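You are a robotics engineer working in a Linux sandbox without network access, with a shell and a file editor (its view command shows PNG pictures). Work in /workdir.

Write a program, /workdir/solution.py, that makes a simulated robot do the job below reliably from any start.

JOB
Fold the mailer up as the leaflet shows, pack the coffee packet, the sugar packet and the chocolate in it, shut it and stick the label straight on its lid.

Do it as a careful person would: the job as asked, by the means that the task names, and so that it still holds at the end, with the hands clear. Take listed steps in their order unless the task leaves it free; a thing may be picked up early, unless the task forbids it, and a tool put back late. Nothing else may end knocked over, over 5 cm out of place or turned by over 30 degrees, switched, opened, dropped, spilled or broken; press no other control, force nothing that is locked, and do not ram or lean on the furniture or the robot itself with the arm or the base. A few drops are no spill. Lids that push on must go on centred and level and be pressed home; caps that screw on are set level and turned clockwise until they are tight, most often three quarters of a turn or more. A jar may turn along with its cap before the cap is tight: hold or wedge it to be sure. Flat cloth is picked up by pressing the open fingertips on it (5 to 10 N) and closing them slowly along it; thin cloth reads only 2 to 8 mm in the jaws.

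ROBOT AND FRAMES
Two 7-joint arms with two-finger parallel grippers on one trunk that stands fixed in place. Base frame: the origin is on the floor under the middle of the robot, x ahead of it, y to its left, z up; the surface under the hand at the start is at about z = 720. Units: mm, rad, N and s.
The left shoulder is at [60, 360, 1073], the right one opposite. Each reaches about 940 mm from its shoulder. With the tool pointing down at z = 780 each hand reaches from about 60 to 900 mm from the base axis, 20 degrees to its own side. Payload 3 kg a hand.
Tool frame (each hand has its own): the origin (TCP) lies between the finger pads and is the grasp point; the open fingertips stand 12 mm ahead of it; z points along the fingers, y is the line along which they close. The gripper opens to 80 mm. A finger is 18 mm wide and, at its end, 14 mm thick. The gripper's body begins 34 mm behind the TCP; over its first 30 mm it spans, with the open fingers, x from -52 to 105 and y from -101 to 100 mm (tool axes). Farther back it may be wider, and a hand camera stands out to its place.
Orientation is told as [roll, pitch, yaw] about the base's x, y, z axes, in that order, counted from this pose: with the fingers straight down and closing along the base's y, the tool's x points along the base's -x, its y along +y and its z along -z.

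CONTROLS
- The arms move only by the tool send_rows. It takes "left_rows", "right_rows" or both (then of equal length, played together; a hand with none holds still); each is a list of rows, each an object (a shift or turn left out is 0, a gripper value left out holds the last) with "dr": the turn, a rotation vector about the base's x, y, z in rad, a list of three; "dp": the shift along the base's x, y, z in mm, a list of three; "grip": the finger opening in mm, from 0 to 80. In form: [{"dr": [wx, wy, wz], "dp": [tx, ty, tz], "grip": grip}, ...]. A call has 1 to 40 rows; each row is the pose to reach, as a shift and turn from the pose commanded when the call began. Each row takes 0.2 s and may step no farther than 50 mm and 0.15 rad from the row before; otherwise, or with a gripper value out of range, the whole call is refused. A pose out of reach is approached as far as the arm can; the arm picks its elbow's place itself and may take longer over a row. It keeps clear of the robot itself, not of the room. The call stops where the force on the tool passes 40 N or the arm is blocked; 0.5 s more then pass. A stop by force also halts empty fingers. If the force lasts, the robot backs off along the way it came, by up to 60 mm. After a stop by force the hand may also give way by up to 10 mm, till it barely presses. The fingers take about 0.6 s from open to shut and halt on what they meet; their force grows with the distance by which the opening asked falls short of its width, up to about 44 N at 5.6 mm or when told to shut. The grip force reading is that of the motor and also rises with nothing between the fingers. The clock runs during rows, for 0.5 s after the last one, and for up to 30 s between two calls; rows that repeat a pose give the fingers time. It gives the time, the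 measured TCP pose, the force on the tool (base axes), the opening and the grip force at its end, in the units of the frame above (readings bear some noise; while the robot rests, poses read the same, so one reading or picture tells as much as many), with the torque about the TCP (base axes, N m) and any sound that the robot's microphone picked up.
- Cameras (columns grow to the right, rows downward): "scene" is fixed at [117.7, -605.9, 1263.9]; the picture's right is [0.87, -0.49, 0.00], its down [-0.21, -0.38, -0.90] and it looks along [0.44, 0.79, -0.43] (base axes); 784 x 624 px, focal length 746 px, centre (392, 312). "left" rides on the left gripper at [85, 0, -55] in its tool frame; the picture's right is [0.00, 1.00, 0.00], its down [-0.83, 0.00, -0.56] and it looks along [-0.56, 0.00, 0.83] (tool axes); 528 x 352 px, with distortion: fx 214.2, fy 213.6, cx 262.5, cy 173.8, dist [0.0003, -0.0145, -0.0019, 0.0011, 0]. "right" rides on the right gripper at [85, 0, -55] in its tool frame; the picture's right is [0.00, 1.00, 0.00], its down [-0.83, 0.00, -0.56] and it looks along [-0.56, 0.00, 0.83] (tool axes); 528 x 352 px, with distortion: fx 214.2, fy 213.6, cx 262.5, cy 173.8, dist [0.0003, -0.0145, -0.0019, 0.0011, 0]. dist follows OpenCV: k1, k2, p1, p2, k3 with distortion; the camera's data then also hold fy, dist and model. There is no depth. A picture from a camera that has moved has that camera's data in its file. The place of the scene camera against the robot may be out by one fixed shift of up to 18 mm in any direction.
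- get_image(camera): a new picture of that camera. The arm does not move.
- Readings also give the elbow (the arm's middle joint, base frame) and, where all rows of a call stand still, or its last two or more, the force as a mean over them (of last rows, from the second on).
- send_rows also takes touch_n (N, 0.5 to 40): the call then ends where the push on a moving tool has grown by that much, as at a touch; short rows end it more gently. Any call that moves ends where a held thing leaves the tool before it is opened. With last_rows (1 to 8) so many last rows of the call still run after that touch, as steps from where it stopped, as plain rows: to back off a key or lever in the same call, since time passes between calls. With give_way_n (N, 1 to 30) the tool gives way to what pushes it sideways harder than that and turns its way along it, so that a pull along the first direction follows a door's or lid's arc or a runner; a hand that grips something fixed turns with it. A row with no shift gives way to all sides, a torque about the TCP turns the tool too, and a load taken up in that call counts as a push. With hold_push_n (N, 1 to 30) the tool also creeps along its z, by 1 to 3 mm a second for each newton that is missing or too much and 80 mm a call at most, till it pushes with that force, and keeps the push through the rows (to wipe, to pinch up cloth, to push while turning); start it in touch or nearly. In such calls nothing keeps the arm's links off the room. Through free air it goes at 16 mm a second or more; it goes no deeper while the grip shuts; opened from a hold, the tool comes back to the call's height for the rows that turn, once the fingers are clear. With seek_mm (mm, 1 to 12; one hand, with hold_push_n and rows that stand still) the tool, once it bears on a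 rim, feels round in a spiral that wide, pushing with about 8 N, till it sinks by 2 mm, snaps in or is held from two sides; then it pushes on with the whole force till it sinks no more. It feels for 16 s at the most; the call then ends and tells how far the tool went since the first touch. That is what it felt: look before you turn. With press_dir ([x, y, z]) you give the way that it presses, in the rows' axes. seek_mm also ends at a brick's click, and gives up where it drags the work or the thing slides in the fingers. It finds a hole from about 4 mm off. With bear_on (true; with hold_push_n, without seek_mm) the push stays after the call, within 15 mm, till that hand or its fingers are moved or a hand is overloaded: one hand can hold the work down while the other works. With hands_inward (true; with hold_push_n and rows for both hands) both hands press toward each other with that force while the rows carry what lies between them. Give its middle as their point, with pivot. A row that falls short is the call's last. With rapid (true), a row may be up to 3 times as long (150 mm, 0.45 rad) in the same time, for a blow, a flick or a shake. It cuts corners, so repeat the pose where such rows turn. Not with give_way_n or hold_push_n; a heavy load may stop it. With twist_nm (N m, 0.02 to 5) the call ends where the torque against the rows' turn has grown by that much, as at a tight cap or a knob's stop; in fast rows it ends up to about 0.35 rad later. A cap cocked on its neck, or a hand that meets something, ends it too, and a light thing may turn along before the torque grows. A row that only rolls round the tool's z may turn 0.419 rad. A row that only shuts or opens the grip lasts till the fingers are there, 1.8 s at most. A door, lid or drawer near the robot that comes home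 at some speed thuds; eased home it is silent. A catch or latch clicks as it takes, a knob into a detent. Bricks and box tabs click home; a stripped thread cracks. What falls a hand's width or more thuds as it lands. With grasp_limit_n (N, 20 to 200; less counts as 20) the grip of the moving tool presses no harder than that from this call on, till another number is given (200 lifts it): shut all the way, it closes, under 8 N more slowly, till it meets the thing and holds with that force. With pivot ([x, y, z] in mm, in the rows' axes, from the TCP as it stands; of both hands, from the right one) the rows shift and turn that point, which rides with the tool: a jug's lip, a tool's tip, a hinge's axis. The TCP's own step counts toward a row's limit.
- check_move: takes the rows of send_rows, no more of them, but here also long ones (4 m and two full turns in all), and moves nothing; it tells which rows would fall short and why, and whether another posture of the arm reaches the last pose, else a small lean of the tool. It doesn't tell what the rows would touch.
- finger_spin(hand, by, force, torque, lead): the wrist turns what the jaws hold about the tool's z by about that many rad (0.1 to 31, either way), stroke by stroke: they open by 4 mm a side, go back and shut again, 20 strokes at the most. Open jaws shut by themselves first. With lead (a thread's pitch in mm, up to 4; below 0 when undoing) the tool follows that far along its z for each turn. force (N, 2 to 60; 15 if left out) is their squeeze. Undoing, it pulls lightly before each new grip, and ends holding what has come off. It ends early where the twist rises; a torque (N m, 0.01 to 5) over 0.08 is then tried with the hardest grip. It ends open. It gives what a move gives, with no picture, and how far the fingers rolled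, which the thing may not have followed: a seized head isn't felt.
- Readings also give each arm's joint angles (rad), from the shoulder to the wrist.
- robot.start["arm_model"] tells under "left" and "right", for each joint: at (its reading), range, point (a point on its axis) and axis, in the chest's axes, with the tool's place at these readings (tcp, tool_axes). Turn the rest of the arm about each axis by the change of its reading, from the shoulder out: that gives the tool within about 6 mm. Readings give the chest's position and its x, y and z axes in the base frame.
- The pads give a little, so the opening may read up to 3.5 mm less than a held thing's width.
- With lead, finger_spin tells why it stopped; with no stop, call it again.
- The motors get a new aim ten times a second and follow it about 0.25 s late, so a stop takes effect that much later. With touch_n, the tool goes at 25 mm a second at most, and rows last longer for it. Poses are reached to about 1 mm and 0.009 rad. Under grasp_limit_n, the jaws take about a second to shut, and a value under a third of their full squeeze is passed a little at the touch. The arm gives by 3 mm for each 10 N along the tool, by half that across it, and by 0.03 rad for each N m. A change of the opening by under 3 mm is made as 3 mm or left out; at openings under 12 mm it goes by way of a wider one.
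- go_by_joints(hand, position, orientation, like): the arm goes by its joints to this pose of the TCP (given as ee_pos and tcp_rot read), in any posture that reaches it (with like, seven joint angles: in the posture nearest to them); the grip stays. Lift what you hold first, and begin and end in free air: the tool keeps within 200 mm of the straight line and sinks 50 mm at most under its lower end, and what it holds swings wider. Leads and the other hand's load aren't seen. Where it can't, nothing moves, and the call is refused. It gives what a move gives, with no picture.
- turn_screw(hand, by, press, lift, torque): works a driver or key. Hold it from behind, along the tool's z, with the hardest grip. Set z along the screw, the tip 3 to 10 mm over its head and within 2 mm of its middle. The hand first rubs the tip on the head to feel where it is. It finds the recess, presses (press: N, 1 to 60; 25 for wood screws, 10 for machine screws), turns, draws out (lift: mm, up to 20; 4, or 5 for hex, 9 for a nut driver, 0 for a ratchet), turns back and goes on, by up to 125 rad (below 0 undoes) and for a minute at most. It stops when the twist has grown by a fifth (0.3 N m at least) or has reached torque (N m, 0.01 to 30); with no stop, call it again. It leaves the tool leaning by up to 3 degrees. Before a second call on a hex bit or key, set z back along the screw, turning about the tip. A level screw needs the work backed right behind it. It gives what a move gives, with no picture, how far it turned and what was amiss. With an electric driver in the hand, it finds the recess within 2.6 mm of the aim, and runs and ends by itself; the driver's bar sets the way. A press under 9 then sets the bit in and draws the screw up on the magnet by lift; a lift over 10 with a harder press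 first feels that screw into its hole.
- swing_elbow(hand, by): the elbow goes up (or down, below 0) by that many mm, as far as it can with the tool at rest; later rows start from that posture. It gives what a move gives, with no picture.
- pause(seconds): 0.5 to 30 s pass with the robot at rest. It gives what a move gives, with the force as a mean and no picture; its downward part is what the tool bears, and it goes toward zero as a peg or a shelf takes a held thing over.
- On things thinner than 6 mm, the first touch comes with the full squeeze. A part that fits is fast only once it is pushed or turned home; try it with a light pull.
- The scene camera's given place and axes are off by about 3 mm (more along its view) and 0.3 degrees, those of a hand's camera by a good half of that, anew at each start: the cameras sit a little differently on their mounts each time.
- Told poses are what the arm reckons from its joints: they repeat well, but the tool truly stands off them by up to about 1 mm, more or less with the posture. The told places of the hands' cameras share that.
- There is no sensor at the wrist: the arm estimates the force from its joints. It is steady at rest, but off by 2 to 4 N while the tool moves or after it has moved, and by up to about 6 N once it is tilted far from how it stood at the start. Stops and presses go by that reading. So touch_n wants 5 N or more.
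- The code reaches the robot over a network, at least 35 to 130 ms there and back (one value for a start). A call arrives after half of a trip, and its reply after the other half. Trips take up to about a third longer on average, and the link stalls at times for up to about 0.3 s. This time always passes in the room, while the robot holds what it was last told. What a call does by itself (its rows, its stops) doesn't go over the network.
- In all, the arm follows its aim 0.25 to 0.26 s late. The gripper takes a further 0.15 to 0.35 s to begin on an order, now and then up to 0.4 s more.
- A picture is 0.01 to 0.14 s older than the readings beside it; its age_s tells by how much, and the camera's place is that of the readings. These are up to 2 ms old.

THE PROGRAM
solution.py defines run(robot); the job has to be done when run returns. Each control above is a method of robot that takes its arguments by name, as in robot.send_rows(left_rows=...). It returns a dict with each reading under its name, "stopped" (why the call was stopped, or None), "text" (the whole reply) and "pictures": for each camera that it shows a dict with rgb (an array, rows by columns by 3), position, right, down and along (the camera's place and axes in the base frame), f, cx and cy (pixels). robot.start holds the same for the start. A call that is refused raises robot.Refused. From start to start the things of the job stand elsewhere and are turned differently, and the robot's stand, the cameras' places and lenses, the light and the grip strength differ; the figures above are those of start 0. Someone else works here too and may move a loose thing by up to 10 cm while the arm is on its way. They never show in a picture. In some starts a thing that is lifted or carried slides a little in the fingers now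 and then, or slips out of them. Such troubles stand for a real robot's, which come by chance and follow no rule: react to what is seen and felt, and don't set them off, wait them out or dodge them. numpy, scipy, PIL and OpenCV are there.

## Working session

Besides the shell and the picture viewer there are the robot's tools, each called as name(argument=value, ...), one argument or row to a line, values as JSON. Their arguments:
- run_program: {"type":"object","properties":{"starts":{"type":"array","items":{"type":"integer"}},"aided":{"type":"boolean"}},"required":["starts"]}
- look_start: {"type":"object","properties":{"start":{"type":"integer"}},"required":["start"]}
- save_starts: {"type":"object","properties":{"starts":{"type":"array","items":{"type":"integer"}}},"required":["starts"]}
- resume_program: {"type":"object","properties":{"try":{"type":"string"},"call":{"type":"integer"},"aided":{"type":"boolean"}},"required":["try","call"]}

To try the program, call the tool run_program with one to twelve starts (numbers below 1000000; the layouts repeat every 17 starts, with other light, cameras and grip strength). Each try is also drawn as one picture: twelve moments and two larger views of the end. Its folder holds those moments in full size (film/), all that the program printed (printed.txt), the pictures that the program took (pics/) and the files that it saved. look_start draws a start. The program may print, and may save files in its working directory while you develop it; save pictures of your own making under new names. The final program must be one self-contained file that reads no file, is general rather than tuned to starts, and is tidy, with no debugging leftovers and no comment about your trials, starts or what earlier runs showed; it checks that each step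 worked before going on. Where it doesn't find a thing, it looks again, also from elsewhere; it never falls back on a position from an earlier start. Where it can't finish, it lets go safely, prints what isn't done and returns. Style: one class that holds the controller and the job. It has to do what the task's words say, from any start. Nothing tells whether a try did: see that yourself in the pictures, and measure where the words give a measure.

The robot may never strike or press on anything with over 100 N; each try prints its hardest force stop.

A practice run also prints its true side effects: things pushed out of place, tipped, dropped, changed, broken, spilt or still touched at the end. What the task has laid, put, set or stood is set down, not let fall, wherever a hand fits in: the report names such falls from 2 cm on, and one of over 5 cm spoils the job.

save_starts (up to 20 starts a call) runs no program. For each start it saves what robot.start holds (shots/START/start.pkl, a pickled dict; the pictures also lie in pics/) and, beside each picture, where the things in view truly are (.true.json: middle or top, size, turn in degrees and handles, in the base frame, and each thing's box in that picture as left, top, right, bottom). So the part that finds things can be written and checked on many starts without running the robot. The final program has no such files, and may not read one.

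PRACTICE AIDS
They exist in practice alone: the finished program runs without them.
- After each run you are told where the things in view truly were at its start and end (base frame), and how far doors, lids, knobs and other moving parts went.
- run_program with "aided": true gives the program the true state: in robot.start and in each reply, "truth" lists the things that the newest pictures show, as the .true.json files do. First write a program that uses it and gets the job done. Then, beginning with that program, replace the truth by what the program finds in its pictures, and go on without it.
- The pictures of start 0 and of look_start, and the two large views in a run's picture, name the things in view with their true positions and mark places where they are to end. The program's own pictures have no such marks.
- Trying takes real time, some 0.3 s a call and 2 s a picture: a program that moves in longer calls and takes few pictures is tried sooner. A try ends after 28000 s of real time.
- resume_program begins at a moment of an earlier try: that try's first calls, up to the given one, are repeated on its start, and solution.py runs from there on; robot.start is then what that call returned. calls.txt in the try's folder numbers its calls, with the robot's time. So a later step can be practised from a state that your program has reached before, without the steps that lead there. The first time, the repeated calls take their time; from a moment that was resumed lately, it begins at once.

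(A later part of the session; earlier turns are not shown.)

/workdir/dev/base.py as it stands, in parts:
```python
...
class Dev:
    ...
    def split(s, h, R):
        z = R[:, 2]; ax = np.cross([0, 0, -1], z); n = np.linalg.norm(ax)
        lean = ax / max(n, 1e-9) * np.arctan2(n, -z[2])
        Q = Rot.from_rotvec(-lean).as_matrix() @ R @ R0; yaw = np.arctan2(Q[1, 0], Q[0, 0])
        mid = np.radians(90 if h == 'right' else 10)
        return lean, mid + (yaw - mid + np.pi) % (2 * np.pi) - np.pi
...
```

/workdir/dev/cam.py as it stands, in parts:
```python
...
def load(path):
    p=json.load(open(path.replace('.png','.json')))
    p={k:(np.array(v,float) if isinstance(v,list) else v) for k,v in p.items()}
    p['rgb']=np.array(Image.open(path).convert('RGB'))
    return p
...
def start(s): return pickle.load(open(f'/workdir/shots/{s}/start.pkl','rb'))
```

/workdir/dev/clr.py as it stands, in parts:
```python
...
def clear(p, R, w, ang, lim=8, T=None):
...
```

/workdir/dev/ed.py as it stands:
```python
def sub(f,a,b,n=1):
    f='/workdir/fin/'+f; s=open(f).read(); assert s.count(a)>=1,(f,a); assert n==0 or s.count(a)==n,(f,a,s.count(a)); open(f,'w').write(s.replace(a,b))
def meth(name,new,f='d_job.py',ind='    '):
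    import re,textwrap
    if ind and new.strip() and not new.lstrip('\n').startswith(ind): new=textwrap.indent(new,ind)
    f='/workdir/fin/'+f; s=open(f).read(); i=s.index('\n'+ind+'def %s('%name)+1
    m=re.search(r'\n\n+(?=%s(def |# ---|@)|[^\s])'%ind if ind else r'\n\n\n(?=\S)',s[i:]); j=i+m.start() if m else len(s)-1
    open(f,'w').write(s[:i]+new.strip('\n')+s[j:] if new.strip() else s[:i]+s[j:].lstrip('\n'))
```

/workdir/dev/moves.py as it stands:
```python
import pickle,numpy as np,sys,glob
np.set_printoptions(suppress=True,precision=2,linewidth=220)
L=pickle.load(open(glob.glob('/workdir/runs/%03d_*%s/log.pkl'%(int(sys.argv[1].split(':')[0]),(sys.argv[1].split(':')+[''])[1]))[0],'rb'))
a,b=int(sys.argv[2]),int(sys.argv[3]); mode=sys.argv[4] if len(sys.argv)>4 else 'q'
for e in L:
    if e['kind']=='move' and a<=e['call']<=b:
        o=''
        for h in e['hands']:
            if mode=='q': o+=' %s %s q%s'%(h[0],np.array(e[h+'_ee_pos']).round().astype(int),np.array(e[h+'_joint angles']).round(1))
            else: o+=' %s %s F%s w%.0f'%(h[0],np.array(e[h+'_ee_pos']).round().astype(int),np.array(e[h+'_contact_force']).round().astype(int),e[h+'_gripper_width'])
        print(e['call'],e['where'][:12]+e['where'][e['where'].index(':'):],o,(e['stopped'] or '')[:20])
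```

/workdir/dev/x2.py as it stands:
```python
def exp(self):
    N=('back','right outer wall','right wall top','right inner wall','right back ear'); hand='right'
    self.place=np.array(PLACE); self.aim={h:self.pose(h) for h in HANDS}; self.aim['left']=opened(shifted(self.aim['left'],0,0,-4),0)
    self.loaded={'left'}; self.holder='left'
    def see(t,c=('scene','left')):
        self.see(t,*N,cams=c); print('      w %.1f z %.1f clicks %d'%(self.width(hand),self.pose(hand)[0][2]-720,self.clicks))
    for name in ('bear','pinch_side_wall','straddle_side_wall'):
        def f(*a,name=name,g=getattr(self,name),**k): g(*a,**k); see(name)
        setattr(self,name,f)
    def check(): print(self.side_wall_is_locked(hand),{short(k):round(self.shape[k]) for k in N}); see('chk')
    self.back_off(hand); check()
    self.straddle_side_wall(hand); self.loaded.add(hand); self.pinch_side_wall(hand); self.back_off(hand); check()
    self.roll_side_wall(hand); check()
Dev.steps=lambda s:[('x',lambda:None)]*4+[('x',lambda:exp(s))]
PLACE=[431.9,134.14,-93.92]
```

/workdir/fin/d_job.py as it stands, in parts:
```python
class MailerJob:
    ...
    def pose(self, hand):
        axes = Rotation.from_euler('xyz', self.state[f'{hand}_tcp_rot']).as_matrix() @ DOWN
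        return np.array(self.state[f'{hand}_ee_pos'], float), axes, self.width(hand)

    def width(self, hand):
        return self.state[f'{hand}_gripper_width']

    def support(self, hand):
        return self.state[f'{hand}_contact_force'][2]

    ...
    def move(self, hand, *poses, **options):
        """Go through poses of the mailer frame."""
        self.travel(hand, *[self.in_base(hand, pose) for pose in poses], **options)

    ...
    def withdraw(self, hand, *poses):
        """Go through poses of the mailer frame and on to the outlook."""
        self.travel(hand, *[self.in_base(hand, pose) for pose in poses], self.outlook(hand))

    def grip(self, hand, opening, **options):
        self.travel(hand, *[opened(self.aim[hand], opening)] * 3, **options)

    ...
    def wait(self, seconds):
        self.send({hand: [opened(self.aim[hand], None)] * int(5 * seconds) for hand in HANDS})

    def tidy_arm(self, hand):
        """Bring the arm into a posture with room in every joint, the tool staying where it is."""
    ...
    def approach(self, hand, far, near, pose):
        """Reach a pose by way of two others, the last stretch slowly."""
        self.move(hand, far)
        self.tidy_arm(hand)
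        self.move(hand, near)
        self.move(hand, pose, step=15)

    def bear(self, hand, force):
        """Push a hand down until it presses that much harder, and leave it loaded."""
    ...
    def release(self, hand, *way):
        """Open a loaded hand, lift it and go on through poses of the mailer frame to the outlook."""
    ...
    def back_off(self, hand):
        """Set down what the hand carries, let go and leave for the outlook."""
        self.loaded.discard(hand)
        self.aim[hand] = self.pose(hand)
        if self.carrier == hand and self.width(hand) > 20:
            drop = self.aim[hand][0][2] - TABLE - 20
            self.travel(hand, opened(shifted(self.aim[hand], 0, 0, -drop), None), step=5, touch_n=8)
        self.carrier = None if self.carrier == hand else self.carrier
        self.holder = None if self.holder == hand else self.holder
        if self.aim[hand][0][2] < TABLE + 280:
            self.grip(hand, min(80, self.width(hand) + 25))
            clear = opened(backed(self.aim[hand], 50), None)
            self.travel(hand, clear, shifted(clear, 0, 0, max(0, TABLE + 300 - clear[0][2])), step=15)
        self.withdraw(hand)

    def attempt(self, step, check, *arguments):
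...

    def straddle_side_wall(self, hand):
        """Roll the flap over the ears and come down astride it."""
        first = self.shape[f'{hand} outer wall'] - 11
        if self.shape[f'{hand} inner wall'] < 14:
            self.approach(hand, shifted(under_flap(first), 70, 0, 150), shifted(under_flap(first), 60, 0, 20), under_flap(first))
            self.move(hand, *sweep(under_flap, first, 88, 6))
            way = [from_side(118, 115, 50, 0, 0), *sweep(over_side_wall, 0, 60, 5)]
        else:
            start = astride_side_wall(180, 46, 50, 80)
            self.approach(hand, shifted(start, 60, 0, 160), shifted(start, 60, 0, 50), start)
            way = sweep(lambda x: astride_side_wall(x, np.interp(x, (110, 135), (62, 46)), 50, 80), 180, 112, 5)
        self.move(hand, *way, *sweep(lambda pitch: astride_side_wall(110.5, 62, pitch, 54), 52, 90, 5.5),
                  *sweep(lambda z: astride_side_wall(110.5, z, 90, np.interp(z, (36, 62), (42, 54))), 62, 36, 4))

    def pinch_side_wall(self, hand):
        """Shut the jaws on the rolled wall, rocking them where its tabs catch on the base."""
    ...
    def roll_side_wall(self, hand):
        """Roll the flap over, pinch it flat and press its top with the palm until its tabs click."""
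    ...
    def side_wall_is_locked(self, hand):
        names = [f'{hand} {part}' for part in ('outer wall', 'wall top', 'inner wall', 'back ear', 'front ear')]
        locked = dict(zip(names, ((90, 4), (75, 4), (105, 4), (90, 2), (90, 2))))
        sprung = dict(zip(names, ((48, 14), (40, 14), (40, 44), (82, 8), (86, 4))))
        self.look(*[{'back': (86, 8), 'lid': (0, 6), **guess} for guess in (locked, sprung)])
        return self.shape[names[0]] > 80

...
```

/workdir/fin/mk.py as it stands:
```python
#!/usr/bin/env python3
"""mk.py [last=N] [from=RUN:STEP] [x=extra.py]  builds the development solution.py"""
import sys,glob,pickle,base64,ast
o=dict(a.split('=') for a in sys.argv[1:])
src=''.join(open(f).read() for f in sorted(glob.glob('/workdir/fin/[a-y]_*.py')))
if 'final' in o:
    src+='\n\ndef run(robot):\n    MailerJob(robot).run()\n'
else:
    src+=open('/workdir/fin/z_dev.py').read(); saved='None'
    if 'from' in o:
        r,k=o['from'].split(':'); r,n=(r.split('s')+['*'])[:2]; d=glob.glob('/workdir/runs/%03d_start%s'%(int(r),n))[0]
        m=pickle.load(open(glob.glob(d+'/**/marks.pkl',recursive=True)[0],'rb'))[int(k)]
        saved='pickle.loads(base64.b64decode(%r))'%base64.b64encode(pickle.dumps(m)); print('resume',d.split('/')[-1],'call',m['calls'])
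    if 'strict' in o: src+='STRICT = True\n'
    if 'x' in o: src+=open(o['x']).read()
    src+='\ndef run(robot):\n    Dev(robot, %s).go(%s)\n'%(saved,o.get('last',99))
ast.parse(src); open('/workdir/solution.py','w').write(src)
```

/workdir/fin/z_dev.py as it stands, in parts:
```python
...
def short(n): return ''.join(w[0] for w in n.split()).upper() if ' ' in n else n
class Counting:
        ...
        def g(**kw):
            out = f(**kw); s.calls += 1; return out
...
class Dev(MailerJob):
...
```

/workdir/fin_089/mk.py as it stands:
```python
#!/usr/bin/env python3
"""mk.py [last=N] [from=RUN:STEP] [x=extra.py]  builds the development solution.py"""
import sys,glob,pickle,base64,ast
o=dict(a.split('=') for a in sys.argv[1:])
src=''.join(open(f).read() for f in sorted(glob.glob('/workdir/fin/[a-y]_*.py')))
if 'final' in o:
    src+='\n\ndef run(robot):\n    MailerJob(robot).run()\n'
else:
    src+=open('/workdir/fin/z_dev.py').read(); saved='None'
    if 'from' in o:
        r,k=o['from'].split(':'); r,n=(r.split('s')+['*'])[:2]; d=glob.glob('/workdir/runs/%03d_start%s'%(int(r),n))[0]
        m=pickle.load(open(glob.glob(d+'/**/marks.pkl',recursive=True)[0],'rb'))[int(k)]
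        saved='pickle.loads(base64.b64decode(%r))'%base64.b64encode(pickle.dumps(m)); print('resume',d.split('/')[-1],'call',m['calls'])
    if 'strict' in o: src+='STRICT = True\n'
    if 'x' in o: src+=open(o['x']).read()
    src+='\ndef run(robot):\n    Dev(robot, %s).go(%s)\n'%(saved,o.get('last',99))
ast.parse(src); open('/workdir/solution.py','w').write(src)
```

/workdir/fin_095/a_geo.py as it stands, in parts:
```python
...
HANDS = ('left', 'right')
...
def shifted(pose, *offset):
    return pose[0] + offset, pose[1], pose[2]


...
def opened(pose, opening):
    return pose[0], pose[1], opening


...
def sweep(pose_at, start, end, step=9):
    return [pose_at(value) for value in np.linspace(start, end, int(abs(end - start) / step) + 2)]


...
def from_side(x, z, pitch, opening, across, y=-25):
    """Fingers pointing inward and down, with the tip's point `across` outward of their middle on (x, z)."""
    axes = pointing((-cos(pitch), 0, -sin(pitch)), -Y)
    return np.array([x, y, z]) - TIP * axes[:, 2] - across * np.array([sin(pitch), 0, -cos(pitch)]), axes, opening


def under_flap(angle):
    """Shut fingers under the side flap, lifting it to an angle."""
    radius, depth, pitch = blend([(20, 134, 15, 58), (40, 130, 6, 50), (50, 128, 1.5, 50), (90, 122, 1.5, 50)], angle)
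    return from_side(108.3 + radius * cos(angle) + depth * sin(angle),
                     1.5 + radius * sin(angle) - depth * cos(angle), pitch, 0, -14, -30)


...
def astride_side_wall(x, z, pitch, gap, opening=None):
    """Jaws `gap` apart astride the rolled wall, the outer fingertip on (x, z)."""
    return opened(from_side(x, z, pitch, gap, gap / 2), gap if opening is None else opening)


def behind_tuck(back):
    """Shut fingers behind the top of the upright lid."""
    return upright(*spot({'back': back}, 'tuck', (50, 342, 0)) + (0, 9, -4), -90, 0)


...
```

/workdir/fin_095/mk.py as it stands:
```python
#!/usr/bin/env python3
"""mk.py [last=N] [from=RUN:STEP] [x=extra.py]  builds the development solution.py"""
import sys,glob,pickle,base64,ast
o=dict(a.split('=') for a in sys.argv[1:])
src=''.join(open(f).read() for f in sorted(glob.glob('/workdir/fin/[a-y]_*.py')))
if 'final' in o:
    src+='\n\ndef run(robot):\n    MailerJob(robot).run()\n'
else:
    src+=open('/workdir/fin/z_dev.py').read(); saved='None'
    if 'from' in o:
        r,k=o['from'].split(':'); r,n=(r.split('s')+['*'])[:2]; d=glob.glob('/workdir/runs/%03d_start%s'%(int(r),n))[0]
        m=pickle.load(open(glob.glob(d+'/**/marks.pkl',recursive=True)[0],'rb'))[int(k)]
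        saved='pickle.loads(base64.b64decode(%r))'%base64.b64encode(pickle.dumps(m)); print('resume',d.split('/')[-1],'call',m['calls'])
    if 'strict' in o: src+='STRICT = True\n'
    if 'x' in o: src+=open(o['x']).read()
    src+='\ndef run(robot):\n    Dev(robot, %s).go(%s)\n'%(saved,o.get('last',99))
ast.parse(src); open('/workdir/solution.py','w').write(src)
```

```bash
cd /workdir; python dev/moves.py 99 250 300 q | cut -c1-170; echo;  python dev/moves.py 95:t0 274 290 q | cut -c1-170; python - <<'E'
import pickle
L=pickle.load(open('/workdir/runs/099_start0/log.pkl','rb'))
for e in L:
    if e['kind']=='move' and 'reach' in e['text']: print(e['call'],[l for l in e['text'].split('\n') if 'reach' in l])
import sys; sys.path.insert(0,'/workdir/dev'); import cam
print(cam.start(0)['arm_model']['right']['range'])
E
sed -n 1255,1258p solution.py
```

```text
255 back_off:854:854  r [401  47 769] q[ 1.8  0.9 -0.9  2.2  1.1  0.7  0.2] 
256 back_off:856:856  r [ 400   46 1020] q[ 2.4  0.6 -1.6  2.2  0.7  1.1  0.5] 
257 back_off:857:857  r [ 422  -81 1010] q[ 2.6  0.6 -2.   2.5  1.   1.  -1.7] 
264 straddle_sid:1255  r [390 -80 961] q[ 1.7 -0.5 -1.1  2.8  0.6  0.2  0. ] 
266 straddle_sid:1255  r [390 -80 851] q[ 2.3 -0.9 -1.7  2.7  1.3 -0.2 -0.8] 
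267 straddle_sid:1255  r [394 -20 800] q[ 2.6 -1.1 -1.9  2.5  1.  -0.5 -0.7] 
268 straddle_sid:1257  r [399  40 808] q[ 2.9 -1.1 -1.9  2.3  1.4 -0.6 -0.9] 
272 back_off:854:854  r [399  40 808] q[ 2.9 -1.1 -1.9  2.3  1.4 -0.6 -0.9] 
273 back_off:856:856  r [ 396   10 1021] q[ 2.6 -0.5 -1.7  2.   2.9 -0.6 -2.1] 
274 back_off:857:857  r [ 396   10 1021] q[ 2.6 -0.5 -1.7  2.   2.9 -0.6 -2.1] 
275 back_off:854:854  l [368 212 772] q[ 2.8 -0.3 -2.6  2.8 -0.7 -0.  -0.9] 
276 back_off:856:856  l [ 368  221 1017] q[ 1.1 -0.9 -0.8  2.8 -0.5  1.  -0.9] 
277 back_off:857:857  l [ 421  350 1010] q[ 1.  -1.  -1.1  2.7 -0.6  1.1 -1.1] 

276 stand_back_w:1230  r [ 421  -80 1010] q[-1.4  0.7  1.9  2.6 -0.5  0.7 -0.6] 
280 roll_side_wa:1241  r [ 381 -169  944] q[-1.8  0.6  2.1  3.   0.3  0.3  0.1] 
286 roll_side_wa:1241  r [ 383 -159  816] q[ 1.6  0.4 -1.1  2.7  1.8  0.9 -1.1] 
287 roll_side_wa:1241  r [384 -99 793] q[ 1.6  0.5 -1.   2.6  2.   0.9 -1. ] 
288 roll_side_wa:1242  r [393   3 844] q[ 1.7  0.4 -0.9  2.5  1.9  0.7 -0.8] 
289 roll_side_wa:1243  r [401  46 770] q[ 1.9  0.9 -0.9  2.2  1.1  0.7  0.2] 
290 roll_side_wa:1248  r [401  40 767] q[ 1.9  0.9 -0.9  2.1  1.   0.8  0.3] 
268 ['right hand out of reach, approached as far as the arm can: row 18 (row 18: joint 1, 6 at its end (1 is at the shoulder); short by 5.0 mm and 0.105 rad)']
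274 ['right hand out of reach, approached as far as the arm can: row 1 (row 1: joint 5, 6 at its end (1 is at the shoulder); short by 7.0 mm and 0.14 rad)']
[[-2.86234, 2.86234], [-1.72788, 1.72788], [-2.86234, 2.86234], [0.10472, 3.03687], [-2.86234, 2.86234], [-0.57596, 3.12414], [-3.64774, 2.07694]]
            self.approach(hand, shifted(start, 60, 0, 160), shifted(start, 60, 0, 50), start)
            way = sweep(lambda x: astride_side_wall(x, np.interp(x, (110, 135), (62, 46)), 50, 80), 180, 112, 5)
        self.move(hand, *way, *sweep(lambda pitch: astride_side_wall(110.5, 62, pitch, 54), 52, 90, 5.5),
                  *sweep(lambda z: astride_side_wall(110.5, z, 90, np.interp(z, (36, 62), (42, 54))), 62, 36, 4))
```

```bash
cd /workdir/fin; PYTHONPATH=/workdir/dev python - <<'E'
from ed import *
meth('straddle_side_wall','''def straddle_side_wall(self, hand):
    """Roll the flap over the ears and come down astride it; one that has been rolled before is taken from above."""
    first = self.shape[f'{hand} outer wall'] - 11
    far = shifted(under_flap(first), 70, 0, 150)
    if self.shape[f'{hand} inner wall'] < 14:
        self.approach(hand, far, shifted(under_flap(first), 60, 0, 20), under_flap(first))
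        self.move(hand, *sweep(under_flap, first, 88, 6))
        way = [from_side(118, 115, 50, 0, 0), *sweep(over_side_wall, 0, 60, 5)]
    else:
        way = sweep(lambda x: astride_side_wall(x, np.interp(x, (110, 135), (62, 46)), 50, 80), 180, 112, 5)
        self.approach(hand, far, shifted(way[0], 70, 0, 40), way[0])
    self.move(hand, *way, *sweep(lambda pitch: astride_side_wall(110.5, 62, pitch, 54), 52, 90, 5.5),
              *sweep(lambda z: astride_side_wall(110.5, z, 90, np.interp(z, (36, 62), (42, 54))), 62, 36, 4))
''')
sub('d_job.py',"((48, 14), (40, 14), (40, 44),","((48, 14), (38, 4), (45, 45),")
sub('d_job.py',"- clear[0][2])), step=15)\n        self.withdraw(hand)","- clear[0][2])), step=15)\n        self.tidy_arm(hand)\n        self.withdraw(hand)")
E
./mk.py from=95s0:4 x=/workdir/dev/x2.py
```

```text
resume 095_start0 call 254
```

resume_program(
  try="095_start0",
  call=289,
  aided=true,
)

```text
start 0: the program ran to its end; ended at 742 s after 78 calls; force stops 0; side effects: parcel front is still touched; picture: runs/100_start0/film.png
truly, at the start (base frame, mm): mailer middle [459.0, 109.0, 721.0], turned -54.0 degrees; coffee packet middle [476.0, 484.0, 738.0], turned -85.0 degrees; mailer inside top [462.0, 111.0, 723.0], turned -54.0 degrees; sugar packet middle [564.0, 487.0, 737.0], turned -90.0 degrees; chocolate middle [652.0, 490.0, 736.0], turned -86.0 degrees; label middle [600.0, -202.0, 795.0], turned -71.0 degrees; mailer front wall middle [373.0, 48.0, 721.0], turned to 0.0 degrees (shut 90.0, open 0.0); mailer left back ear middle [464.0, 281.0, 721.0], turned to 0.0 degrees (shut 90.0, open 0.0); mailer left lid wing middle [557.0, 333.0, 721.0], turned to 0.0 degrees (shut 90.0, open 0.0);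 mailer right front ear middle [454.0, -62.0, 721.0], turned to -0.0 degrees (shut 90.0, open 0.0); order board middle [571.0, 487.0, 735.0], turned -88.0 degrees; mailer left inner wall middle [328.0, 291.0, 721.0], turned to 0.0 degrees (shut 90.0, open 0.0); mailer right outer wall middle [543.0, -9.0, 721.0], turned to 0.0 degrees (shut 90.0, open 0.0); mailer left wall top middle [351.0, 259.0, 721.0], turned to 0.0 degrees (shut 90.0, open 0.0); mailer left outer wall middle [374.0, 227.0, 721.0], turned to 0.0 degrees (shut 90.0, open 0.0); mailer left front ear middle [294.0, 159.0, 721.0], turned to -0.0 degrees (shut 90.0, open 0.0)
truly, at the end (base frame, mm): mailer middle [430.0, 134.0, 722.0], turned -94.0 degrees; coffee packet middle [476.0, 484.0, 738.0], turned -85.0 degrees; mailer inside top [434.0, 134.0, 723.0], turned -94.0 degrees; sugar packet middle [564.0, 487.0, 737.0], turned -90.0 degrees; chocolate middle [652.0, 490.0, 736.0], turned -86.0 degrees; label middle [600.0, -202.0, 795.0], turned -71.0 degrees; mailer left front ear middle [400.0, 243.0, 757.0], turned to 86.5 degrees (shut 90.0, open 0.0); mailer front wall middle [361.0, 139.0, 758.0], turned to 89.9 degrees (shut 90.0, open 0.0); mailer left outer wall middle [441.0, 279.0, 722.0], turned to 0.2 degrees (shut 90.0, open 0.0); mailer left back ear middle [482.0, 238.0, 761.0], turned to 85.5 degrees (shut 90.0, open 0.0); mailer left wall top middle [444.0, 318.0, 722.0], turned to 0.1 degrees (shut 90.0, open 0.0); mailer back wall middle [504.0, 128.0, 758.0], turned to 81.0 degrees (shut 90.0, open 0.0); mailer left inner wall middle [447.0, 358.0, 722.0], turned to -0.0 degrees (shut 90.0, open 0.0); mailer right front ear middle [384.0, 31.0, 757.0], turned to 87.2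 degrees (shut 90.0, open 0.0); mailer lid middle [520.0, 127.0, 860.0], turned to 0.3 degrees (shut 90.0, open 0.0); mailer right inner wall middle [421.0, 14.0, 797.0], turned to 71.2 degrees (shut 90.0, open 0.0)
truly, parts that move: mailer front wall turns from 90 (shut) to 0 (open) degrees: 0 at the start, 0 to 90 on the way, 89.9 at the end; mailer left back ear turns from 90 (shut) to 0 (open) degrees: 0 at the start, 0 to 85.6 on the way, 85.5 at the end; mailer left lid wing turns from 90 (shut) to 0 (open) degrees: 0 at the start, 0 to 0 on the way, 0 at the end; mailer right front ear turns from 90 (shut) to 0 (open) degrees: -0 at the start, -0 to 90 on the way, 87.2 at the end; mailer left inner wall turns from 90 (shut) to 0 (open) degrees: 0 at the start, 0 to 0 on the way, -0 at the end; mailer right outer wall turns from 90 (shut) to 0 (open) degrees: 0 at the start, 0 to 90.4 on the way, 50.8 at the end; mailer left wall top turns from 90 (shut) to 0 (open) degrees: 0 at the start, 0 to 0.1 on the way, 0.1 at the end; mailer left outer wall turns from 90 (shut) to 0 (open) degrees: 0 at the start, 0 to 0.4 on the way, 0.2 at the end
False {'back': 83, 'ROW': 50, 'RWT': 34, 'RIW': 40, 'RBE': 82}
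 see chk c267 [430.6 133.8 -94.5] roll-0 back=82 ROW=50 RWT=35 RIW=37 [ 1  2 10] [-1 -2  0]
      w 79.8 z 289.9 clicks 0
 see straddle_side_wall c278 [430.1 134.  -94.4] roll-0 back=80 ROW=90 RWT=48 RIW=93 RBE=92 [ 1  1 10] [ 0 -4  6]
      w 40.3 z 51.9 clicks 0
 see pinch_side_wall c283 [430.  135.6 -94.4] roll0 back=83 ROW=90 RWT=58 RIW=122 RBE=90 [ 1  6 10] [-1 -4  3]
      w 8.8 z 45.2 clicks 0
False {'back': 82, 'ROW': 50, 'RWT': 34, 'RIW': 64, 'RBE': 82}
 see chk c293 [430.1 133.7 -94.5] roll-0 back=81 ROW=50 RWT=37 RIW=69 [ 1 -2  6] [ 0 -2  0]
      w 80.0 z 288.9 clicks 0
 see straddle_side_wall c300 [430.8 134.8 -94.1] roll-0 back=80 ROW=90 RWT=42 RIW=99 RBE=92 [ 0  2 10] [ 0 -4  5]
      w 41.9 z 51.0 clicks 0
 see pinch_side_wall c305 [430.6 135.7 -94.1] roll0 back=82 ROW=90 RWT=56 RIW=123 RBE=90 [1 6 5] [ -2 -12   5]
      w 9.0 z 48.0 clicks 0
 see bear c309 [430.1 134.7 -94.2] roll0 back=83 ROW=90 RWT=60 RIW=114 RBE=90 [1 3 5] [-4 -4 13]
      w 13.8 z 44.8 clicks 0
 see bear c315 [430.4 134.7 -94.1] roll0 back=84 ROW=90 RWT=69 RIW=107 RBE=90 [2 3 4] [-9 -8 22]
      w 12.8 z 43.8 clicks 0
 see bear c321 [430.2 134.7 -94.2] roll0 back=84 ROW=90 RWT=71 RIW=103 RBE=90 [2 2 5] [-7 -4 26]
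      w 14.2 z 43.6 clicks 0
False {'back': 81, 'ROW': 50, 'RWT': 34, 'RIW': 70, 'RBE': 82}
 see chk c332 [429.8 134.1 -94.4] roll-0 back=81 ROW=51 RWT=39 RIW=71 [ 1 -2  4] [ 0 -3 -1]
      w 80.0 z 290.2 clicks 0
DONE
```

```bash
cd /workdir/fin; PYTHONPATH=/workdir/dev python - <<'E'
from ed import *
meth('roll_side_wall','''def roll_side_wall(self, hand):
    """Roll the flap over and pinch it flat. Under the palm, shut jaws bring its tabs to their slots and loose ones let them sink."""
    self.straddle_side_wall(hand)
    self.loaded.add(hand)
    clicks = self.clicks
    self.pinch_side_wall(hand)
    if self.clicks == clicks:
        self.move(hand, *[astride_side_wall(110.5, 36, 90, 13)] * 5, astride_side_wall(110.5, 32, 90, 13), step=2)
    for force, opening in ((16, 0), (18, 13), (22, 0), (24, 13), (26, 0), (28, 13)):
        if self.clicks == clicks:
            self.bear(hand, force - self.support(hand))
        if self.clicks == clicks:
            self.grip(hand, opening)
    eased = opened(astride_side_wall(109.3, 35, 90, 10), None)
    self.move(hand, eased, eased)
    self.release(hand, shifted(eased, 100, 0, 110))
''')
E
sed -i "s/('bear','pinch_side_wall'/('grip','bear','pinch_side_wall'/" /workdir/dev/x2.py; ./mk.py from=95s0:4 x=/workdir/dev/x2.py
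```

```text
resume 095_start0 call 254
```

resume_program(
  try="095_start0",
  call=289,
  aided=true,
)

```text
start 0: the program ran to its end; ended at 746 s after 104 calls; force stops 1, the hardest at 40 N; side effects: parcel front is still touched; picture: runs/101_start0/film.png
truly, at the start (base frame, mm): mailer middle [459.0, 109.0, 721.0], turned -54.0 degrees; coffee packet middle [476.0, 484.0, 738.0], turned -85.0 degrees; mailer inside top [462.0, 111.0, 723.0], turned -54.0 degrees; sugar packet middle [564.0, 487.0, 737.0], turned -90.0 degrees; chocolate middle [652.0, 490.0, 736.0], turned -86.0 degrees; label middle [600.0, -202.0, 795.0], turned -71.0 degrees; mailer front wall middle [373.0, 48.0, 721.0], turned to 0.0 degrees (shut 90.0, open 0.0); mailer left back ear middle [464.0, 281.0, 721.0], turned to 0.0 degrees (shut 90.0, open 0.0); mailer left lid wing middle [557.0, 333.0, 721.0], turned to 0.0 degrees (shut 90.0, open 0.0); mailer right front ear middle [454.0, -62.0, 721.0], turned to -0.0 degrees (shut 90.0, open 0.0); order board middle [571.0, 487.0, 735.0], turned -88.0 degrees; mailer left inner wall middle [328.0, 291.0, 721.0], turned to 0.0 degrees (shut 90.0, open 0.0); mailer right outer wall middle [543.0, -9.0, 721.0], turned to 0.0 degrees (shut 90.0, open 0.0); mailer left wall top middle [351.0, 259.0, 721.0], turned to 0.0 degrees (shut 90.0, open 0.0); mailer left outer wall middle [374.0, 227.0, 721.0], turned to 0.0 degrees (shut 90.0, open 0.0); mailer left front ear middle [294.0, 159.0, 721.0], turned to -0.0 degrees (shut 90.0, open 0.0)
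truly, at the end (base frame, mm): mailer middle [431.0, 135.0, 722.0], turned -94.0 degrees; coffee packet middle [476.0, 484.0, 738.0], turned -85.0 degrees; mailer inside top [435.0, 134.0, 723.0], turned -94.0 degrees; sugar packet middle [564.0, 487.0, 737.0], turned -90.0 degrees; chocolate middle [652.0, 490.0, 736.0], turned -86.0 degrees; label middle [600.0, -202.0, 795.0], turned -71.0 degrees; mailer left front ear middle [401.0, 244.0, 757.0], turned to 86.4 degrees (shut 90.0, open 0.0); mailer front wall middle [362.0, 140.0, 758.0], turned to 89.8 degrees (shut 90.0, open 0.0); mailer left outer wall middle [442.0, 279.0, 722.0], turned to 0.2 degrees (shut 90.0, open 0.0); mailer left back ear middle [482.0, 238.0, 761.0], turned to 85.5 degrees (shut 90.0, open 0.0); mailer left wall top middle [445.0, 319.0, 722.0], turned to 0.1 degrees (shut 90.0, open 0.0); mailer back wall middle [505.0, 129.0, 758.0], turned to 81.3 degrees (shut 90.0, open 0.0); mailer left inner wall middle [448.0, 358.0, 722.0], turned to -0.0 degrees (shut 90.0, open 0.0); mailer right front ear middle [385.0, 31.0, 757.0], turned to 87.2 degrees (shut 90.0, open 0.0); mailer lid middle [521.0, 128.0, 860.0], turned to 0.3 degrees (shut 90.0, open 0.0); mailer right inner wall middle [422.0, 15.0, 797.0], turned to 70.8 degrees (shut 90.0, open 0.0)
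truly, parts that move: mailer front wall turns from 90 (shut) to 0 (open) degrees: 0 at the start, 0 to 90.1 on the way, 89.8 at the end; mailer left back ear turns from 90 (shut) to 0 (open) degrees: 0 at the start, 0 to 85.6 on the way, 85.5 at the end; mailer left lid wing turns from 90 (shut) to 0 (open) degrees: 0 at the start, 0 to 0 on the way, 0 at the end; mailer right front ear turns from 90 (shut) to 0 (open) degrees: -0 at the start, -0 to 90 on the way, 87.2 at the end; mailer left inner wall turns from 90 (shut) to 0 (open) degrees: 0 at the start, 0 to 0 on the way, -0 at the end; mailer right outer wall turns from 90 (shut) to 0 (open) degrees: 0 at the start, 0 to 90.4 on the way, 50.8 at the end; mailer left wall top turns from 90 (shut) to 0 (open) degrees: 0 at the start, 0 to 0.1 on the way, 0.1 at the end; mailer left outer wall turns from 90 (shut) to 0 (open) degrees: 0 at the start, 0 to 0.4 on the way, 0.2 at the end
w 33.9 z 45.3 clicks 0
False {'back': 82, 'ROW': 50, 'RWT': 34, 'RIW': 64, 'RBE': 82}
 see chk c297 [429.9 133.6 -94.5] roll-0 back=81 ROW=51 RWT=36 RIW=68 [ 1 -1  8] [ 0 -1  0]
      w 80.0 z 290.3 clicks 0
   RESUME c302 stopped in row 31 (right hand): the held thing left the tool; the comm
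 see straddle_side_wall c305 [430.5 134.6 -94.3] roll0 back=80 ROW=90 RWT=40 RIW=102 RBE=92 [0 2 9] [-1 -3  3]
      w 40.3 z 50.7 clicks 0
 see pinch_side_wall c310 [431.1 135.2 -94.1] roll0 back=82 ROW=90 RWT=57 RIW=123 RBE=90 [0 4 9] [-1 -8  3]
      w 9.0 z 46.7 clicks 0
 see bear c315 [431.  134.3 -94.3] roll0 back=83 ROW=90 RWT=64 RIW=111 RBE=90 [0 2 9] [-4 -2 17]
      w 13.8 z 44.6 clicks 0
 see grip c318 [431.4 134.7 -94.2] roll0 back=84 ROW=90 RWT=67 RIW=113 RBE=90 [ 0  2 10] [-6 -8 16]
      w 9.1 z 44.1 clicks 0
 see bear c320 [431.4 134.7 -94.2] roll0 back=84 ROW=90 RWT=67 RIW=113 RBE=90 [ 0  2 10] [-6 -8 16]
      w 9.1 z 44.1 clicks 0
 see grip c323 [431.5 134.7 -94.2] roll0 back=84 ROW=90 RWT=69 RIW=108 RBE=90 [ 0  3 11] [-5 -5 16]
      w 13.1 z 43.8 clicks 0
 see bear c326 [431.6 134.6 -94.1] roll0 back=84 ROW=90 RWT=69 RIW=108 RBE=90 [2 2 7] [-5 -5 20]
      w 13.1 z 43.9 clicks 0
 see grip c329 [432.1 134.7 -94.4] roll0 back=84 ROW=90 RWT=74 RIW=106 RBE=90 [2 5 7] [-7 -9 22]
      w 9.3 z 43.7 clicks 0
 see bear c331 [432.1 134.7 -94.4] roll0 back=84 ROW=90 RWT=74 RIW=106 RBE=90 [2 5 7] [-7 -9 22]
      w 9.3 z 43.7 clicks 0
   RESUME c332 stopped in row 2 (right hand): the force on the tool passed its limit 
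 see grip c335 [432.3 134.3 -94.4] roll0 back=84 ROW=90 RWT=70 RIW=105 RBE=90 [ 3 -2  4] [-2 -2 15]
      w 13.3 z 43.9 clicks 0
 see bear c338 [432.3 134.4 -94.4] roll0 back=84 ROW=90 RWT=70 RIW=105 RBE=90 [ 3 -2  3] [-7 -4 26]
      w 13.3 z 43.8 clicks 0
 see grip c341 [432.3 134.6 -94.3] roll0 back=84 ROW=90 RWT=70 RIW=108 RBE=90 [3 2 4] [-8 -8 26]
      w 11.0 z 43.6 clicks 0
 see bear c343 [432.2 134.6 -94.2] roll0 back=84 ROW=90 RWT=70 RIW=108 RBE=90 [3 2 4] [-8 -8 26]
      w 11.0 z 43.6 clicks 0
 see grip c346 [432.  134.6 -94.3] roll0 back=84 ROW=90 RWT=66 RIW=111 RBE=90 [ 0 -1  6] [-2  0 -1]
      w 13.3 z 44.4 clicks 0
 see grip c350 [431.3 134.3 -94.4] roll0 back=84 ROW=88 RWT=56 RIW=97 RBE=89 [ 1 -1  6] [-2 -2 -1]
      w 50.4 z 47.0 clicks 0
False {'back': 82, 'ROW': 50, 'RWT': 34, 'RIW': 71, 'RBE': 82}
 see chk c358 [430.9 134.5 -94.4] roll-0 back=81 ROW=51 RWT=39 RIW=71 [ 3 -1  7] [-1 -2  0]
      w 80.0 z 290.1 clicks 0
DONE
```

```bash
cd /workdir/fin; PYTHONPATH=/workdir/dev python - <<'E'
from ed import *
meth('roll_side_wall','''def roll_side_wall(self, hand):
    """Roll the flap over, square its top with the palm, pinch it flat and push it down until its tabs click."""
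    self.straddle_side_wall(hand)
    self.loaded.add(hand)
    clicks = self.clicks
    for force in (18, 24, 28):
        self.move(hand, *[astride_side_wall(110.5, 36, 90, 42)] * 2, astride_side_wall(110.5, 30, 90, 42), step=2)
        self.bear(hand, force - self.support(hand))
        self.wait(2)
        self.pinch_side_wall(hand)
        for z in (36, 33, 30, 28, 26, 24, 22):
            if self.clicks > clicks or self.support(hand) > 28:
                break
            self.move(hand, *[opened(astride_side_wall(109.3, z, 90, 10), None)] * 2, grasp_limit_n=20)
        eased = opened(astride_side_wall(109.3, 35, 90, 10), None)
        self.move(hand, eased, eased)
        if self.clicks > clicks:
            break
    self.release(hand, shifted(eased, 100, 0, 110))
''')
E
sed -i "s/('grip','bear','pinch_side_wall'/('wait','pinch_side_wall'/" /workdir/dev/x2.py; ./mk.py from=95s0:4 x=/workdir/dev/x2.py
```

```text
resume 095_start0 call 254
```

resume_program(
  try="095_start0",
  call=289,
  aided=true,
)

```text
start 0: the program ran to its end; ended at 783 s after 114 calls; force stops 0; side effects: parcel front is still touched; picture: runs/102_start0/film.png
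truly, at the start (base frame, mm): mailer middle [459.0, 109.0, 721.0], turned -54.0 degrees; coffee packet middle [476.0, 484.0, 738.0], turned -85.0 degrees; mailer inside top [462.0, 111.0, 723.0], turned -54.0 degrees; sugar packet middle [564.0, 487.0, 737.0], turned -90.0 degrees; chocolate middle [652.0, 490.0, 736.0], turned -86.0 degrees; label middle [600.0, -202.0, 795.0], turned -71.0 degrees; mailer front wall middle [373.0, 48.0, 721.0], turned to 0.0 degrees (shut 90.0, open 0.0); mailer left back ear middle [464.0, 281.0, 721.0], turned to 0.0 degrees (shut 90.0, open 0.0); mailer left lid wing middle [557.0, 333.0, 721.0], turned to 0.0 degrees (shut 90.0, open 0.0); mailer right front ear middle [454.0, -62.0, 721.0], turned to -0.0 degrees (shut 90.0, open 0.0); order board middle [571.0, 487.0, 735.0], turned -88.0 degrees; mailer left inner wall middle [328.0, 291.0, 721.0], turned to 0.0 degrees (shut 90.0, open 0.0); mailer right outer wall middle [543.0, -9.0, 721.0], turned to 0.0 degrees (shut 90.0, open 0.0); mailer left wall top middle [351.0, 259.0, 721.0], turned to 0.0 degrees (shut 90.0, open 0.0); mailer left outer wall middle [374.0, 227.0, 721.0], turned to 0.0 degrees (shut 90.0, open 0.0); mailer left front ear middle [294.0, 159.0, 721.0], turned to -0.0 degrees (shut 90.0, open 0.0)
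truly, at the end (base frame, mm): mailer middle [432.0, 134.0, 721.0], turned -94.0 degrees; coffee packet middle [476.0, 484.0, 738.0], turned -85.0 degrees; mailer inside top [436.0, 134.0, 723.0], turned -94.0 degrees; sugar packet middle [564.0, 487.0, 737.0], turned -90.0 degrees; chocolate middle [652.0, 490.0, 736.0], turned -86.0 degrees; label middle [600.0, -202.0, 795.0], turned -71.0 degrees; mailer left front ear middle [402.0, 243.0, 757.0], turned to 86.5 degrees (shut 90.0, open 0.0); mailer front wall middle [362.0, 139.0, 758.0], turned to 89.6 degrees (shut 90.0, open 0.0); mailer left outer wall middle [442.0, 279.0, 722.0], turned to 0.2 degrees (shut 90.0, open 0.0); mailer left back ear middle [482.0, 238.0, 761.0], turned to 85.5 degrees (shut 90.0, open 0.0); mailer left wall top middle [445.0, 318.0, 722.0], turned to 0.1 degrees (shut 90.0, open 0.0); mailer back wall middle [506.0, 128.0, 758.0], turned to 81.8 degrees (shut 90.0, open 0.0); mailer left inner wall middle [448.0, 357.0, 722.0], turned to -0.0 degrees (shut 90.0, open 0.0); mailer right front ear middle [386.0, 30.0, 757.0], turned to 87.0 degrees (shut 90.0, open 0.0); mailer lid middle [520.0, 127.0, 861.0], turned to 0.1 degrees (shut 90.0, open 0.0); mailer right inner wall middle [423.0, 14.0, 797.0], turned to 72.7 degrees (shut 90.0, open 0.0)
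truly, parts that move: mailer front wall turns from 90 (shut) to 0 (open) degrees: 0 at the start, 0 to 90 on the way, 89.6 at the end; mailer left back ear turns from 90 (shut) to 0 (open) degrees: 0 at the start, 0 to 85.6 on the way, 85.5 at the end; mailer left lid wing turns from 90 (shut) to 0 (open) degrees: 0 at the start, 0 to 0 on the way, 0 at the end; mailer right front ear turns from 90 (shut) to 0 (open) degrees: -0 at the start, -0 to 90 on the way, 87 at the end; mailer left inner wall turns from 90 (shut) to 0 (open) degrees: 0 at the start, 0 to 0 on the way, -0 at the end; mailer right outer wall turns from 90 (shut) to 0 (open) degrees: 0 at the start, 0 to 90.4 on the way, 50.8 at the end; mailer left wall top turns from 90 (shut) to 0 (open) degrees: 0 at the start, 0 to 0.1 on the way, 0.1 at the end; mailer left outer wall turns from 90 (shut) to 0 (open) degrees: 0 at the start, 0 to 0.4 on the way, 0.2 at the end
False {'back': 83, 'ROW': 50, 'RWT': 34, 'RIW': 41, 'RBE': 82}
 see chk c267 [431.  133.9 -94.4] roll-0 back=82 ROW=50 RWT=36 RIW=38 [ 1  2 16] [-2 -3  1]
      w 80.0 z 290.1 clicks 0
 see straddle_side_wall c278 [430.1 134.2 -94.2] roll-0 back=80 ROW=90 RWT=50 RIW=92 RBE=92 [1 3 9] [ 0 -4  7]
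      w 41.0 z 51.6 clicks 0
 see pinch_side_wall c283 [429.9 135.1 -94.3] roll0 back=83 ROW=90 RWT=58 RIW=122 RBE=90 [0 5 9] [ 2 -2 -3]
      w 8.8 z 45.4 clicks 0
False {'back': 82, 'ROW': 50, 'RWT': 34, 'RIW': 64, 'RBE': 82}
 see chk c293 [430.1 133.6 -94.5] roll-0 back=81 ROW=51 RWT=36 RIW=69 [ 0 -3  8] [-1  0  0]
      w 79.8 z 290.2 clicks 0
 see straddle_side_wall c300 [430.6 134.2 -94.1] roll-0 back=79 ROW=90 RWT=41 RIW=99 RBE=91 [ 0  2 10] [ 0 -1  5]
      w 42.1 z 50.8 clicks 0
 see wait c304 [430.6 134.2 -94.1] roll0 back=80 ROW=90 RWT=46 RIW=98 RBE=90 [ 1  2 10] [-4 -2 15]
      w 42.4 z 46.0 clicks 0
   RESUME c305 stopped in row 3 (right hand): the held thing left the tool; the comma
   RESUME c306 stopped in row 1 (right hand): the held thing left the tool; the comma
 see pinch_side_wall c311 [431.1 135.1 -94.4] roll0 back=83 ROW=90 RWT=58 RIW=122 RBE=90 [0 6 8] [ 0 -5 -3]
      w 8.8 z 46.8 clicks 0
 see wait c325 [431.1 134.7 -94.4] roll0 back=83 ROW=89 RWT=67 RIW=78 RBE=90 [ 0  5 10] [-8 -4 21]
      w 43.2 z 44.1 clicks 0
   RESUME c326 stopped in row 3 (right hand): the held thing left the tool; the comma
 see pinch_side_wall c331 [431.7 134.6 -94.5] roll-0 back=83 ROW=90 RWT=58 RIW=122 RBE=90 [0 3 8] [ 0 -1 -4]
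      w 8.6 z 47.1 clicks 0
 see wait c345 [431.9 134.  -94.3] roll0 back=83 ROW=88 RWT=71 RIW=74 RBE=89 [1 4 8] [-6 -5 25]
      w 43.2 z 44.0 clicks 0
   RESUME c346 stopped in row 3 (right hand): the held thing left the tool; the comma
 see pinch_side_wall c351 [431.8 135.1 -94.2] roll0 back=83 ROW=90 RWT=59 RIW=121 RBE=90 [1 3 6] [ 0 -2 -2]
      w 9.0 z 47.4 clicks 0
False {'back': 82, 'ROW': 50, 'RWT': 34, 'RIW': 71, 'RBE': 83}
 see chk c368 [431.7 133.9 -94.2] roll0 back=82 ROW=51 RWT=37 RIW=73 [0 0 6] [ 1 -4  0]
      w 80.0 z 289.6 clicks 0
DONE
```

```bash
cd /workdir; python dev/moves.py 102 305 400 f | cut -c1-120
```

```text
307 pinch_side_w:1264  l [368 213 771] F[1 4 7] w3 r [399  41 766] F[-3 -7 -3] w27 
307 pinch_side_w:1264  l [368 213 771] F[1 4 7] w3 r [399  41 766] F[-3 -7 -3] w27 
307 pinch_side_w:1264  r [399  41 766] F[-3 -7 -3] w27 
308 pinch_side_w:1265  r [400  34 767] F[  0 -13  -1] w10 
309 pinch_side_w:1267  r [398  32 767] F[ 0 -5 -3] w9 
312 roll_side_wa:1285  r [398  32 767] F[ 0 -5 -3] w9 
313 roll_side_wa:1285  r [398  32 767] F[-3 -7  4] w9 
314 roll_side_wa:1285  r [398  32 767] F[-5 -9 12] w9 
315 roll_side_wa:1285  r [398  32 767] F[-6 -9 16] w9 
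316 roll_side_wa:1285  r [398  32 767] F[ -8 -11  23] w9 
317 roll_side_wa:1285  r [398  32 766] F[ -8 -12  26] w9 
318 roll_side_wa:1285  r [398  33 766] F[ -8 -13  28] w9 
319 roll_side_wa:1287  r [398  32 766] F[-1 -4 -1] w9 
320 roll_side_wa:1278  r [399  48 766] F[-4 -3  9] w42 
321 roll_side_wa:1279  r [399  48 765] F[-5 -5 18] w43 
322 roll_side_wa:1279  r [399  48 765] F[-7 -5 22] w43 
323 f:1649:1649  l [368 212 771] F[ 0  5 10] w3 r [400  48 764] F[-8 -4 21] w43 
327 pinch_side_w:1264  l [369 213 771] F[0 4 8] w3 r [399  41 766] F[ 0 -6 -1] w27 
327 pinch_side_w:1264  r [399  41 766] F[ 0 -6 -1] w27 
328 pinch_side_w:1265  r [399  34 767] F[-1 -9  1] w10 
329 pinch_side_w:1267  r [398  32 767] F[ 0 -1 -4] w9 
332 roll_side_wa:1285  r [398  32 767] F[ 0 -5 -3] w9 
333 roll_side_wa:1285  r [398  32 767] F[-2 -7  4] w9 
334 roll_side_wa:1285  r [398  32 767] F[-4 -8 12] w9 
335 roll_side_wa:1285  r [398  32 766] F[ -5 -10  17] w9 
336 roll_side_wa:1285  r [398  32 766] F[ -7 -11  22] w9 
337 roll_side_wa:1285  r [398  32 766] F[ -8 -12  25] w9 
338 roll_side_wa:1285  r [398  32 765] F[ -8 -12  29] w9 
339 roll_side_wa:1287  r [398  32 765] F[ 2 -3 -2] w9 
340 roll_side_wa:1278  r [399  48 766] F[-4 -4  8] w42 
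341 roll_side_wa:1279  r [399  48 765] F[-6 -5 19] w43 
342 roll_side_wa:1279  r [399  47 764] F[-6 -5 26] w43 
343 f:1649:1649  l [369 212 770] F[1 4 8] w3 r [399  47 764] F[-6 -5 25] w43 
347 pinch_side_w:1264  l [369 213 770] F[2 4 4] w3 r [398  42 767] F[-2 -7  0] w28 
347 pinch_side_w:1264  r [398  42 767] F[-2 -7  0] w28 
348 pinch_side_w:1265  r [398  34 767] F[ -1 -15   1] w10 
349 pinch_side_w:1267  r [398  33 767] F[ 0 -2 -2] w9 
352 roll_side_wa:1285  r [398  33 768] F[ 0 -4 -3] w9 
353 roll_side_wa:1285  r [398  33 767] F[-2 -5  4] w9 
354 roll_side_wa:1285  r [398  33 767] F[-4 -7 13] w9 
355 roll_side_wa:1285  r [398  33 767] F[-5 -9 18] w9 
356 roll_side_wa:1285  r [398  33 767] F[ -6 -10  23] w9 
357 roll_side_wa:1285  r [398  32 767] F[ -8 -11  28] w9 
358 roll_side_wa:1285  r [398  32 766] F[ -8 -11  29] w9 
359 roll_side_wa:1287  r [398  32 766] F[-1 -6 -1] w9 
360 roll_side_wa:1290  r [397  34 767] F[ 0 -1 -2] w50 
361 roll_side_wa:1290  r [397  34 833] F[-1 -1 -1] w50 
362 roll_side_wa:1290  r [ 421  -79 1009] F[-2 -1 -1] w80 
```

```bash
cd /workdir/fin; PYTHONPATH=/workdir/dev python - <<'E'
from ed import *
meth('roll_side_wall','''def roll_side_wall(self, hand):
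    """Roll the flap over the ears, pinch it flat and push it down until its tabs click."""
    self.straddle_side_wall(hand)
    self.loaded.add(hand)
    clicks = self.clicks
    self.pinch_side_wall(hand)
    for z in (36, 33, 30, 28, 26, 24, 22):
        if self.clicks > clicks or self.support(hand) > 28:
            break
        self.move(hand, *[opened(astride_side_wall(109.3, z, 90, 10), None)] * 2, grasp_limit_n=20)
    eased = opened(astride_side_wall(109.3, 35, 90, 10), None)
    self.move(hand, eased, eased)
    self.release(hand, shifted(eased, 100, 0, 110))
''')
E
cat > /workdir/dev/x2.py <<'E'
def exp(self):
    N=('back','lid','tuck','right outer wall','right wall top','right inner wall','right back ear','base'); hand='right'
    self.place=np.array(PLACE); self.aim={h:self.pose(h) for h in HANDS}; self.aim['left']=opened(shifted(self.aim['left'],0,0,-4),0)
    self.loaded={'left'}; self.holder='left'
    def see(t,c=('scene','left')):
        self.see(t,*N,cams=c); print('      w %.1f z %.1f clicks %d'%(self.width(hand),self.pose(hand)[0][2]-720,self.clicks))
    for name in ('pinch_side_wall','straddle_side_wall'):
        def f(*a,name=name,g=getattr(self,name),**k): g(*a,**k); see(name)
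        setattr(self,name,f)
    def check(): print(self.side_wall_is_locked(hand),{short(k):round(self.shape[k]) for k in N})
    self.back_off(hand); check()
    self.move(hand, shifted(behind_tuck(70), 200, 0, 50), behind_tuck(70))
    for top in (88,91,94,97):
        self.move(hand, *sweep(behind_tuck, 72, top, 4), *[behind_tuck(top)] * 2); see('push%d'%top,('scene','right'))
        self.move(hand, *sweep(behind_tuck, top, 72, 6)); see('rest',('scene','right'))
    self.withdraw(hand, shifted(behind_tuck(72), 0, 0, 50), shifted(behind_tuck(72), 220, -80, 50)); check()
    self.roll_side_wall(hand); check()
Dev.steps=lambda s:[('x',lambda:None)]*4+[('x',lambda:exp(s))]
PLACE=[431.9,134.14,-93.92]
E
./mk.py from=95s0:4 x=/workdir/dev/x2.py
```

```text
resume 095_start0 call 254
```

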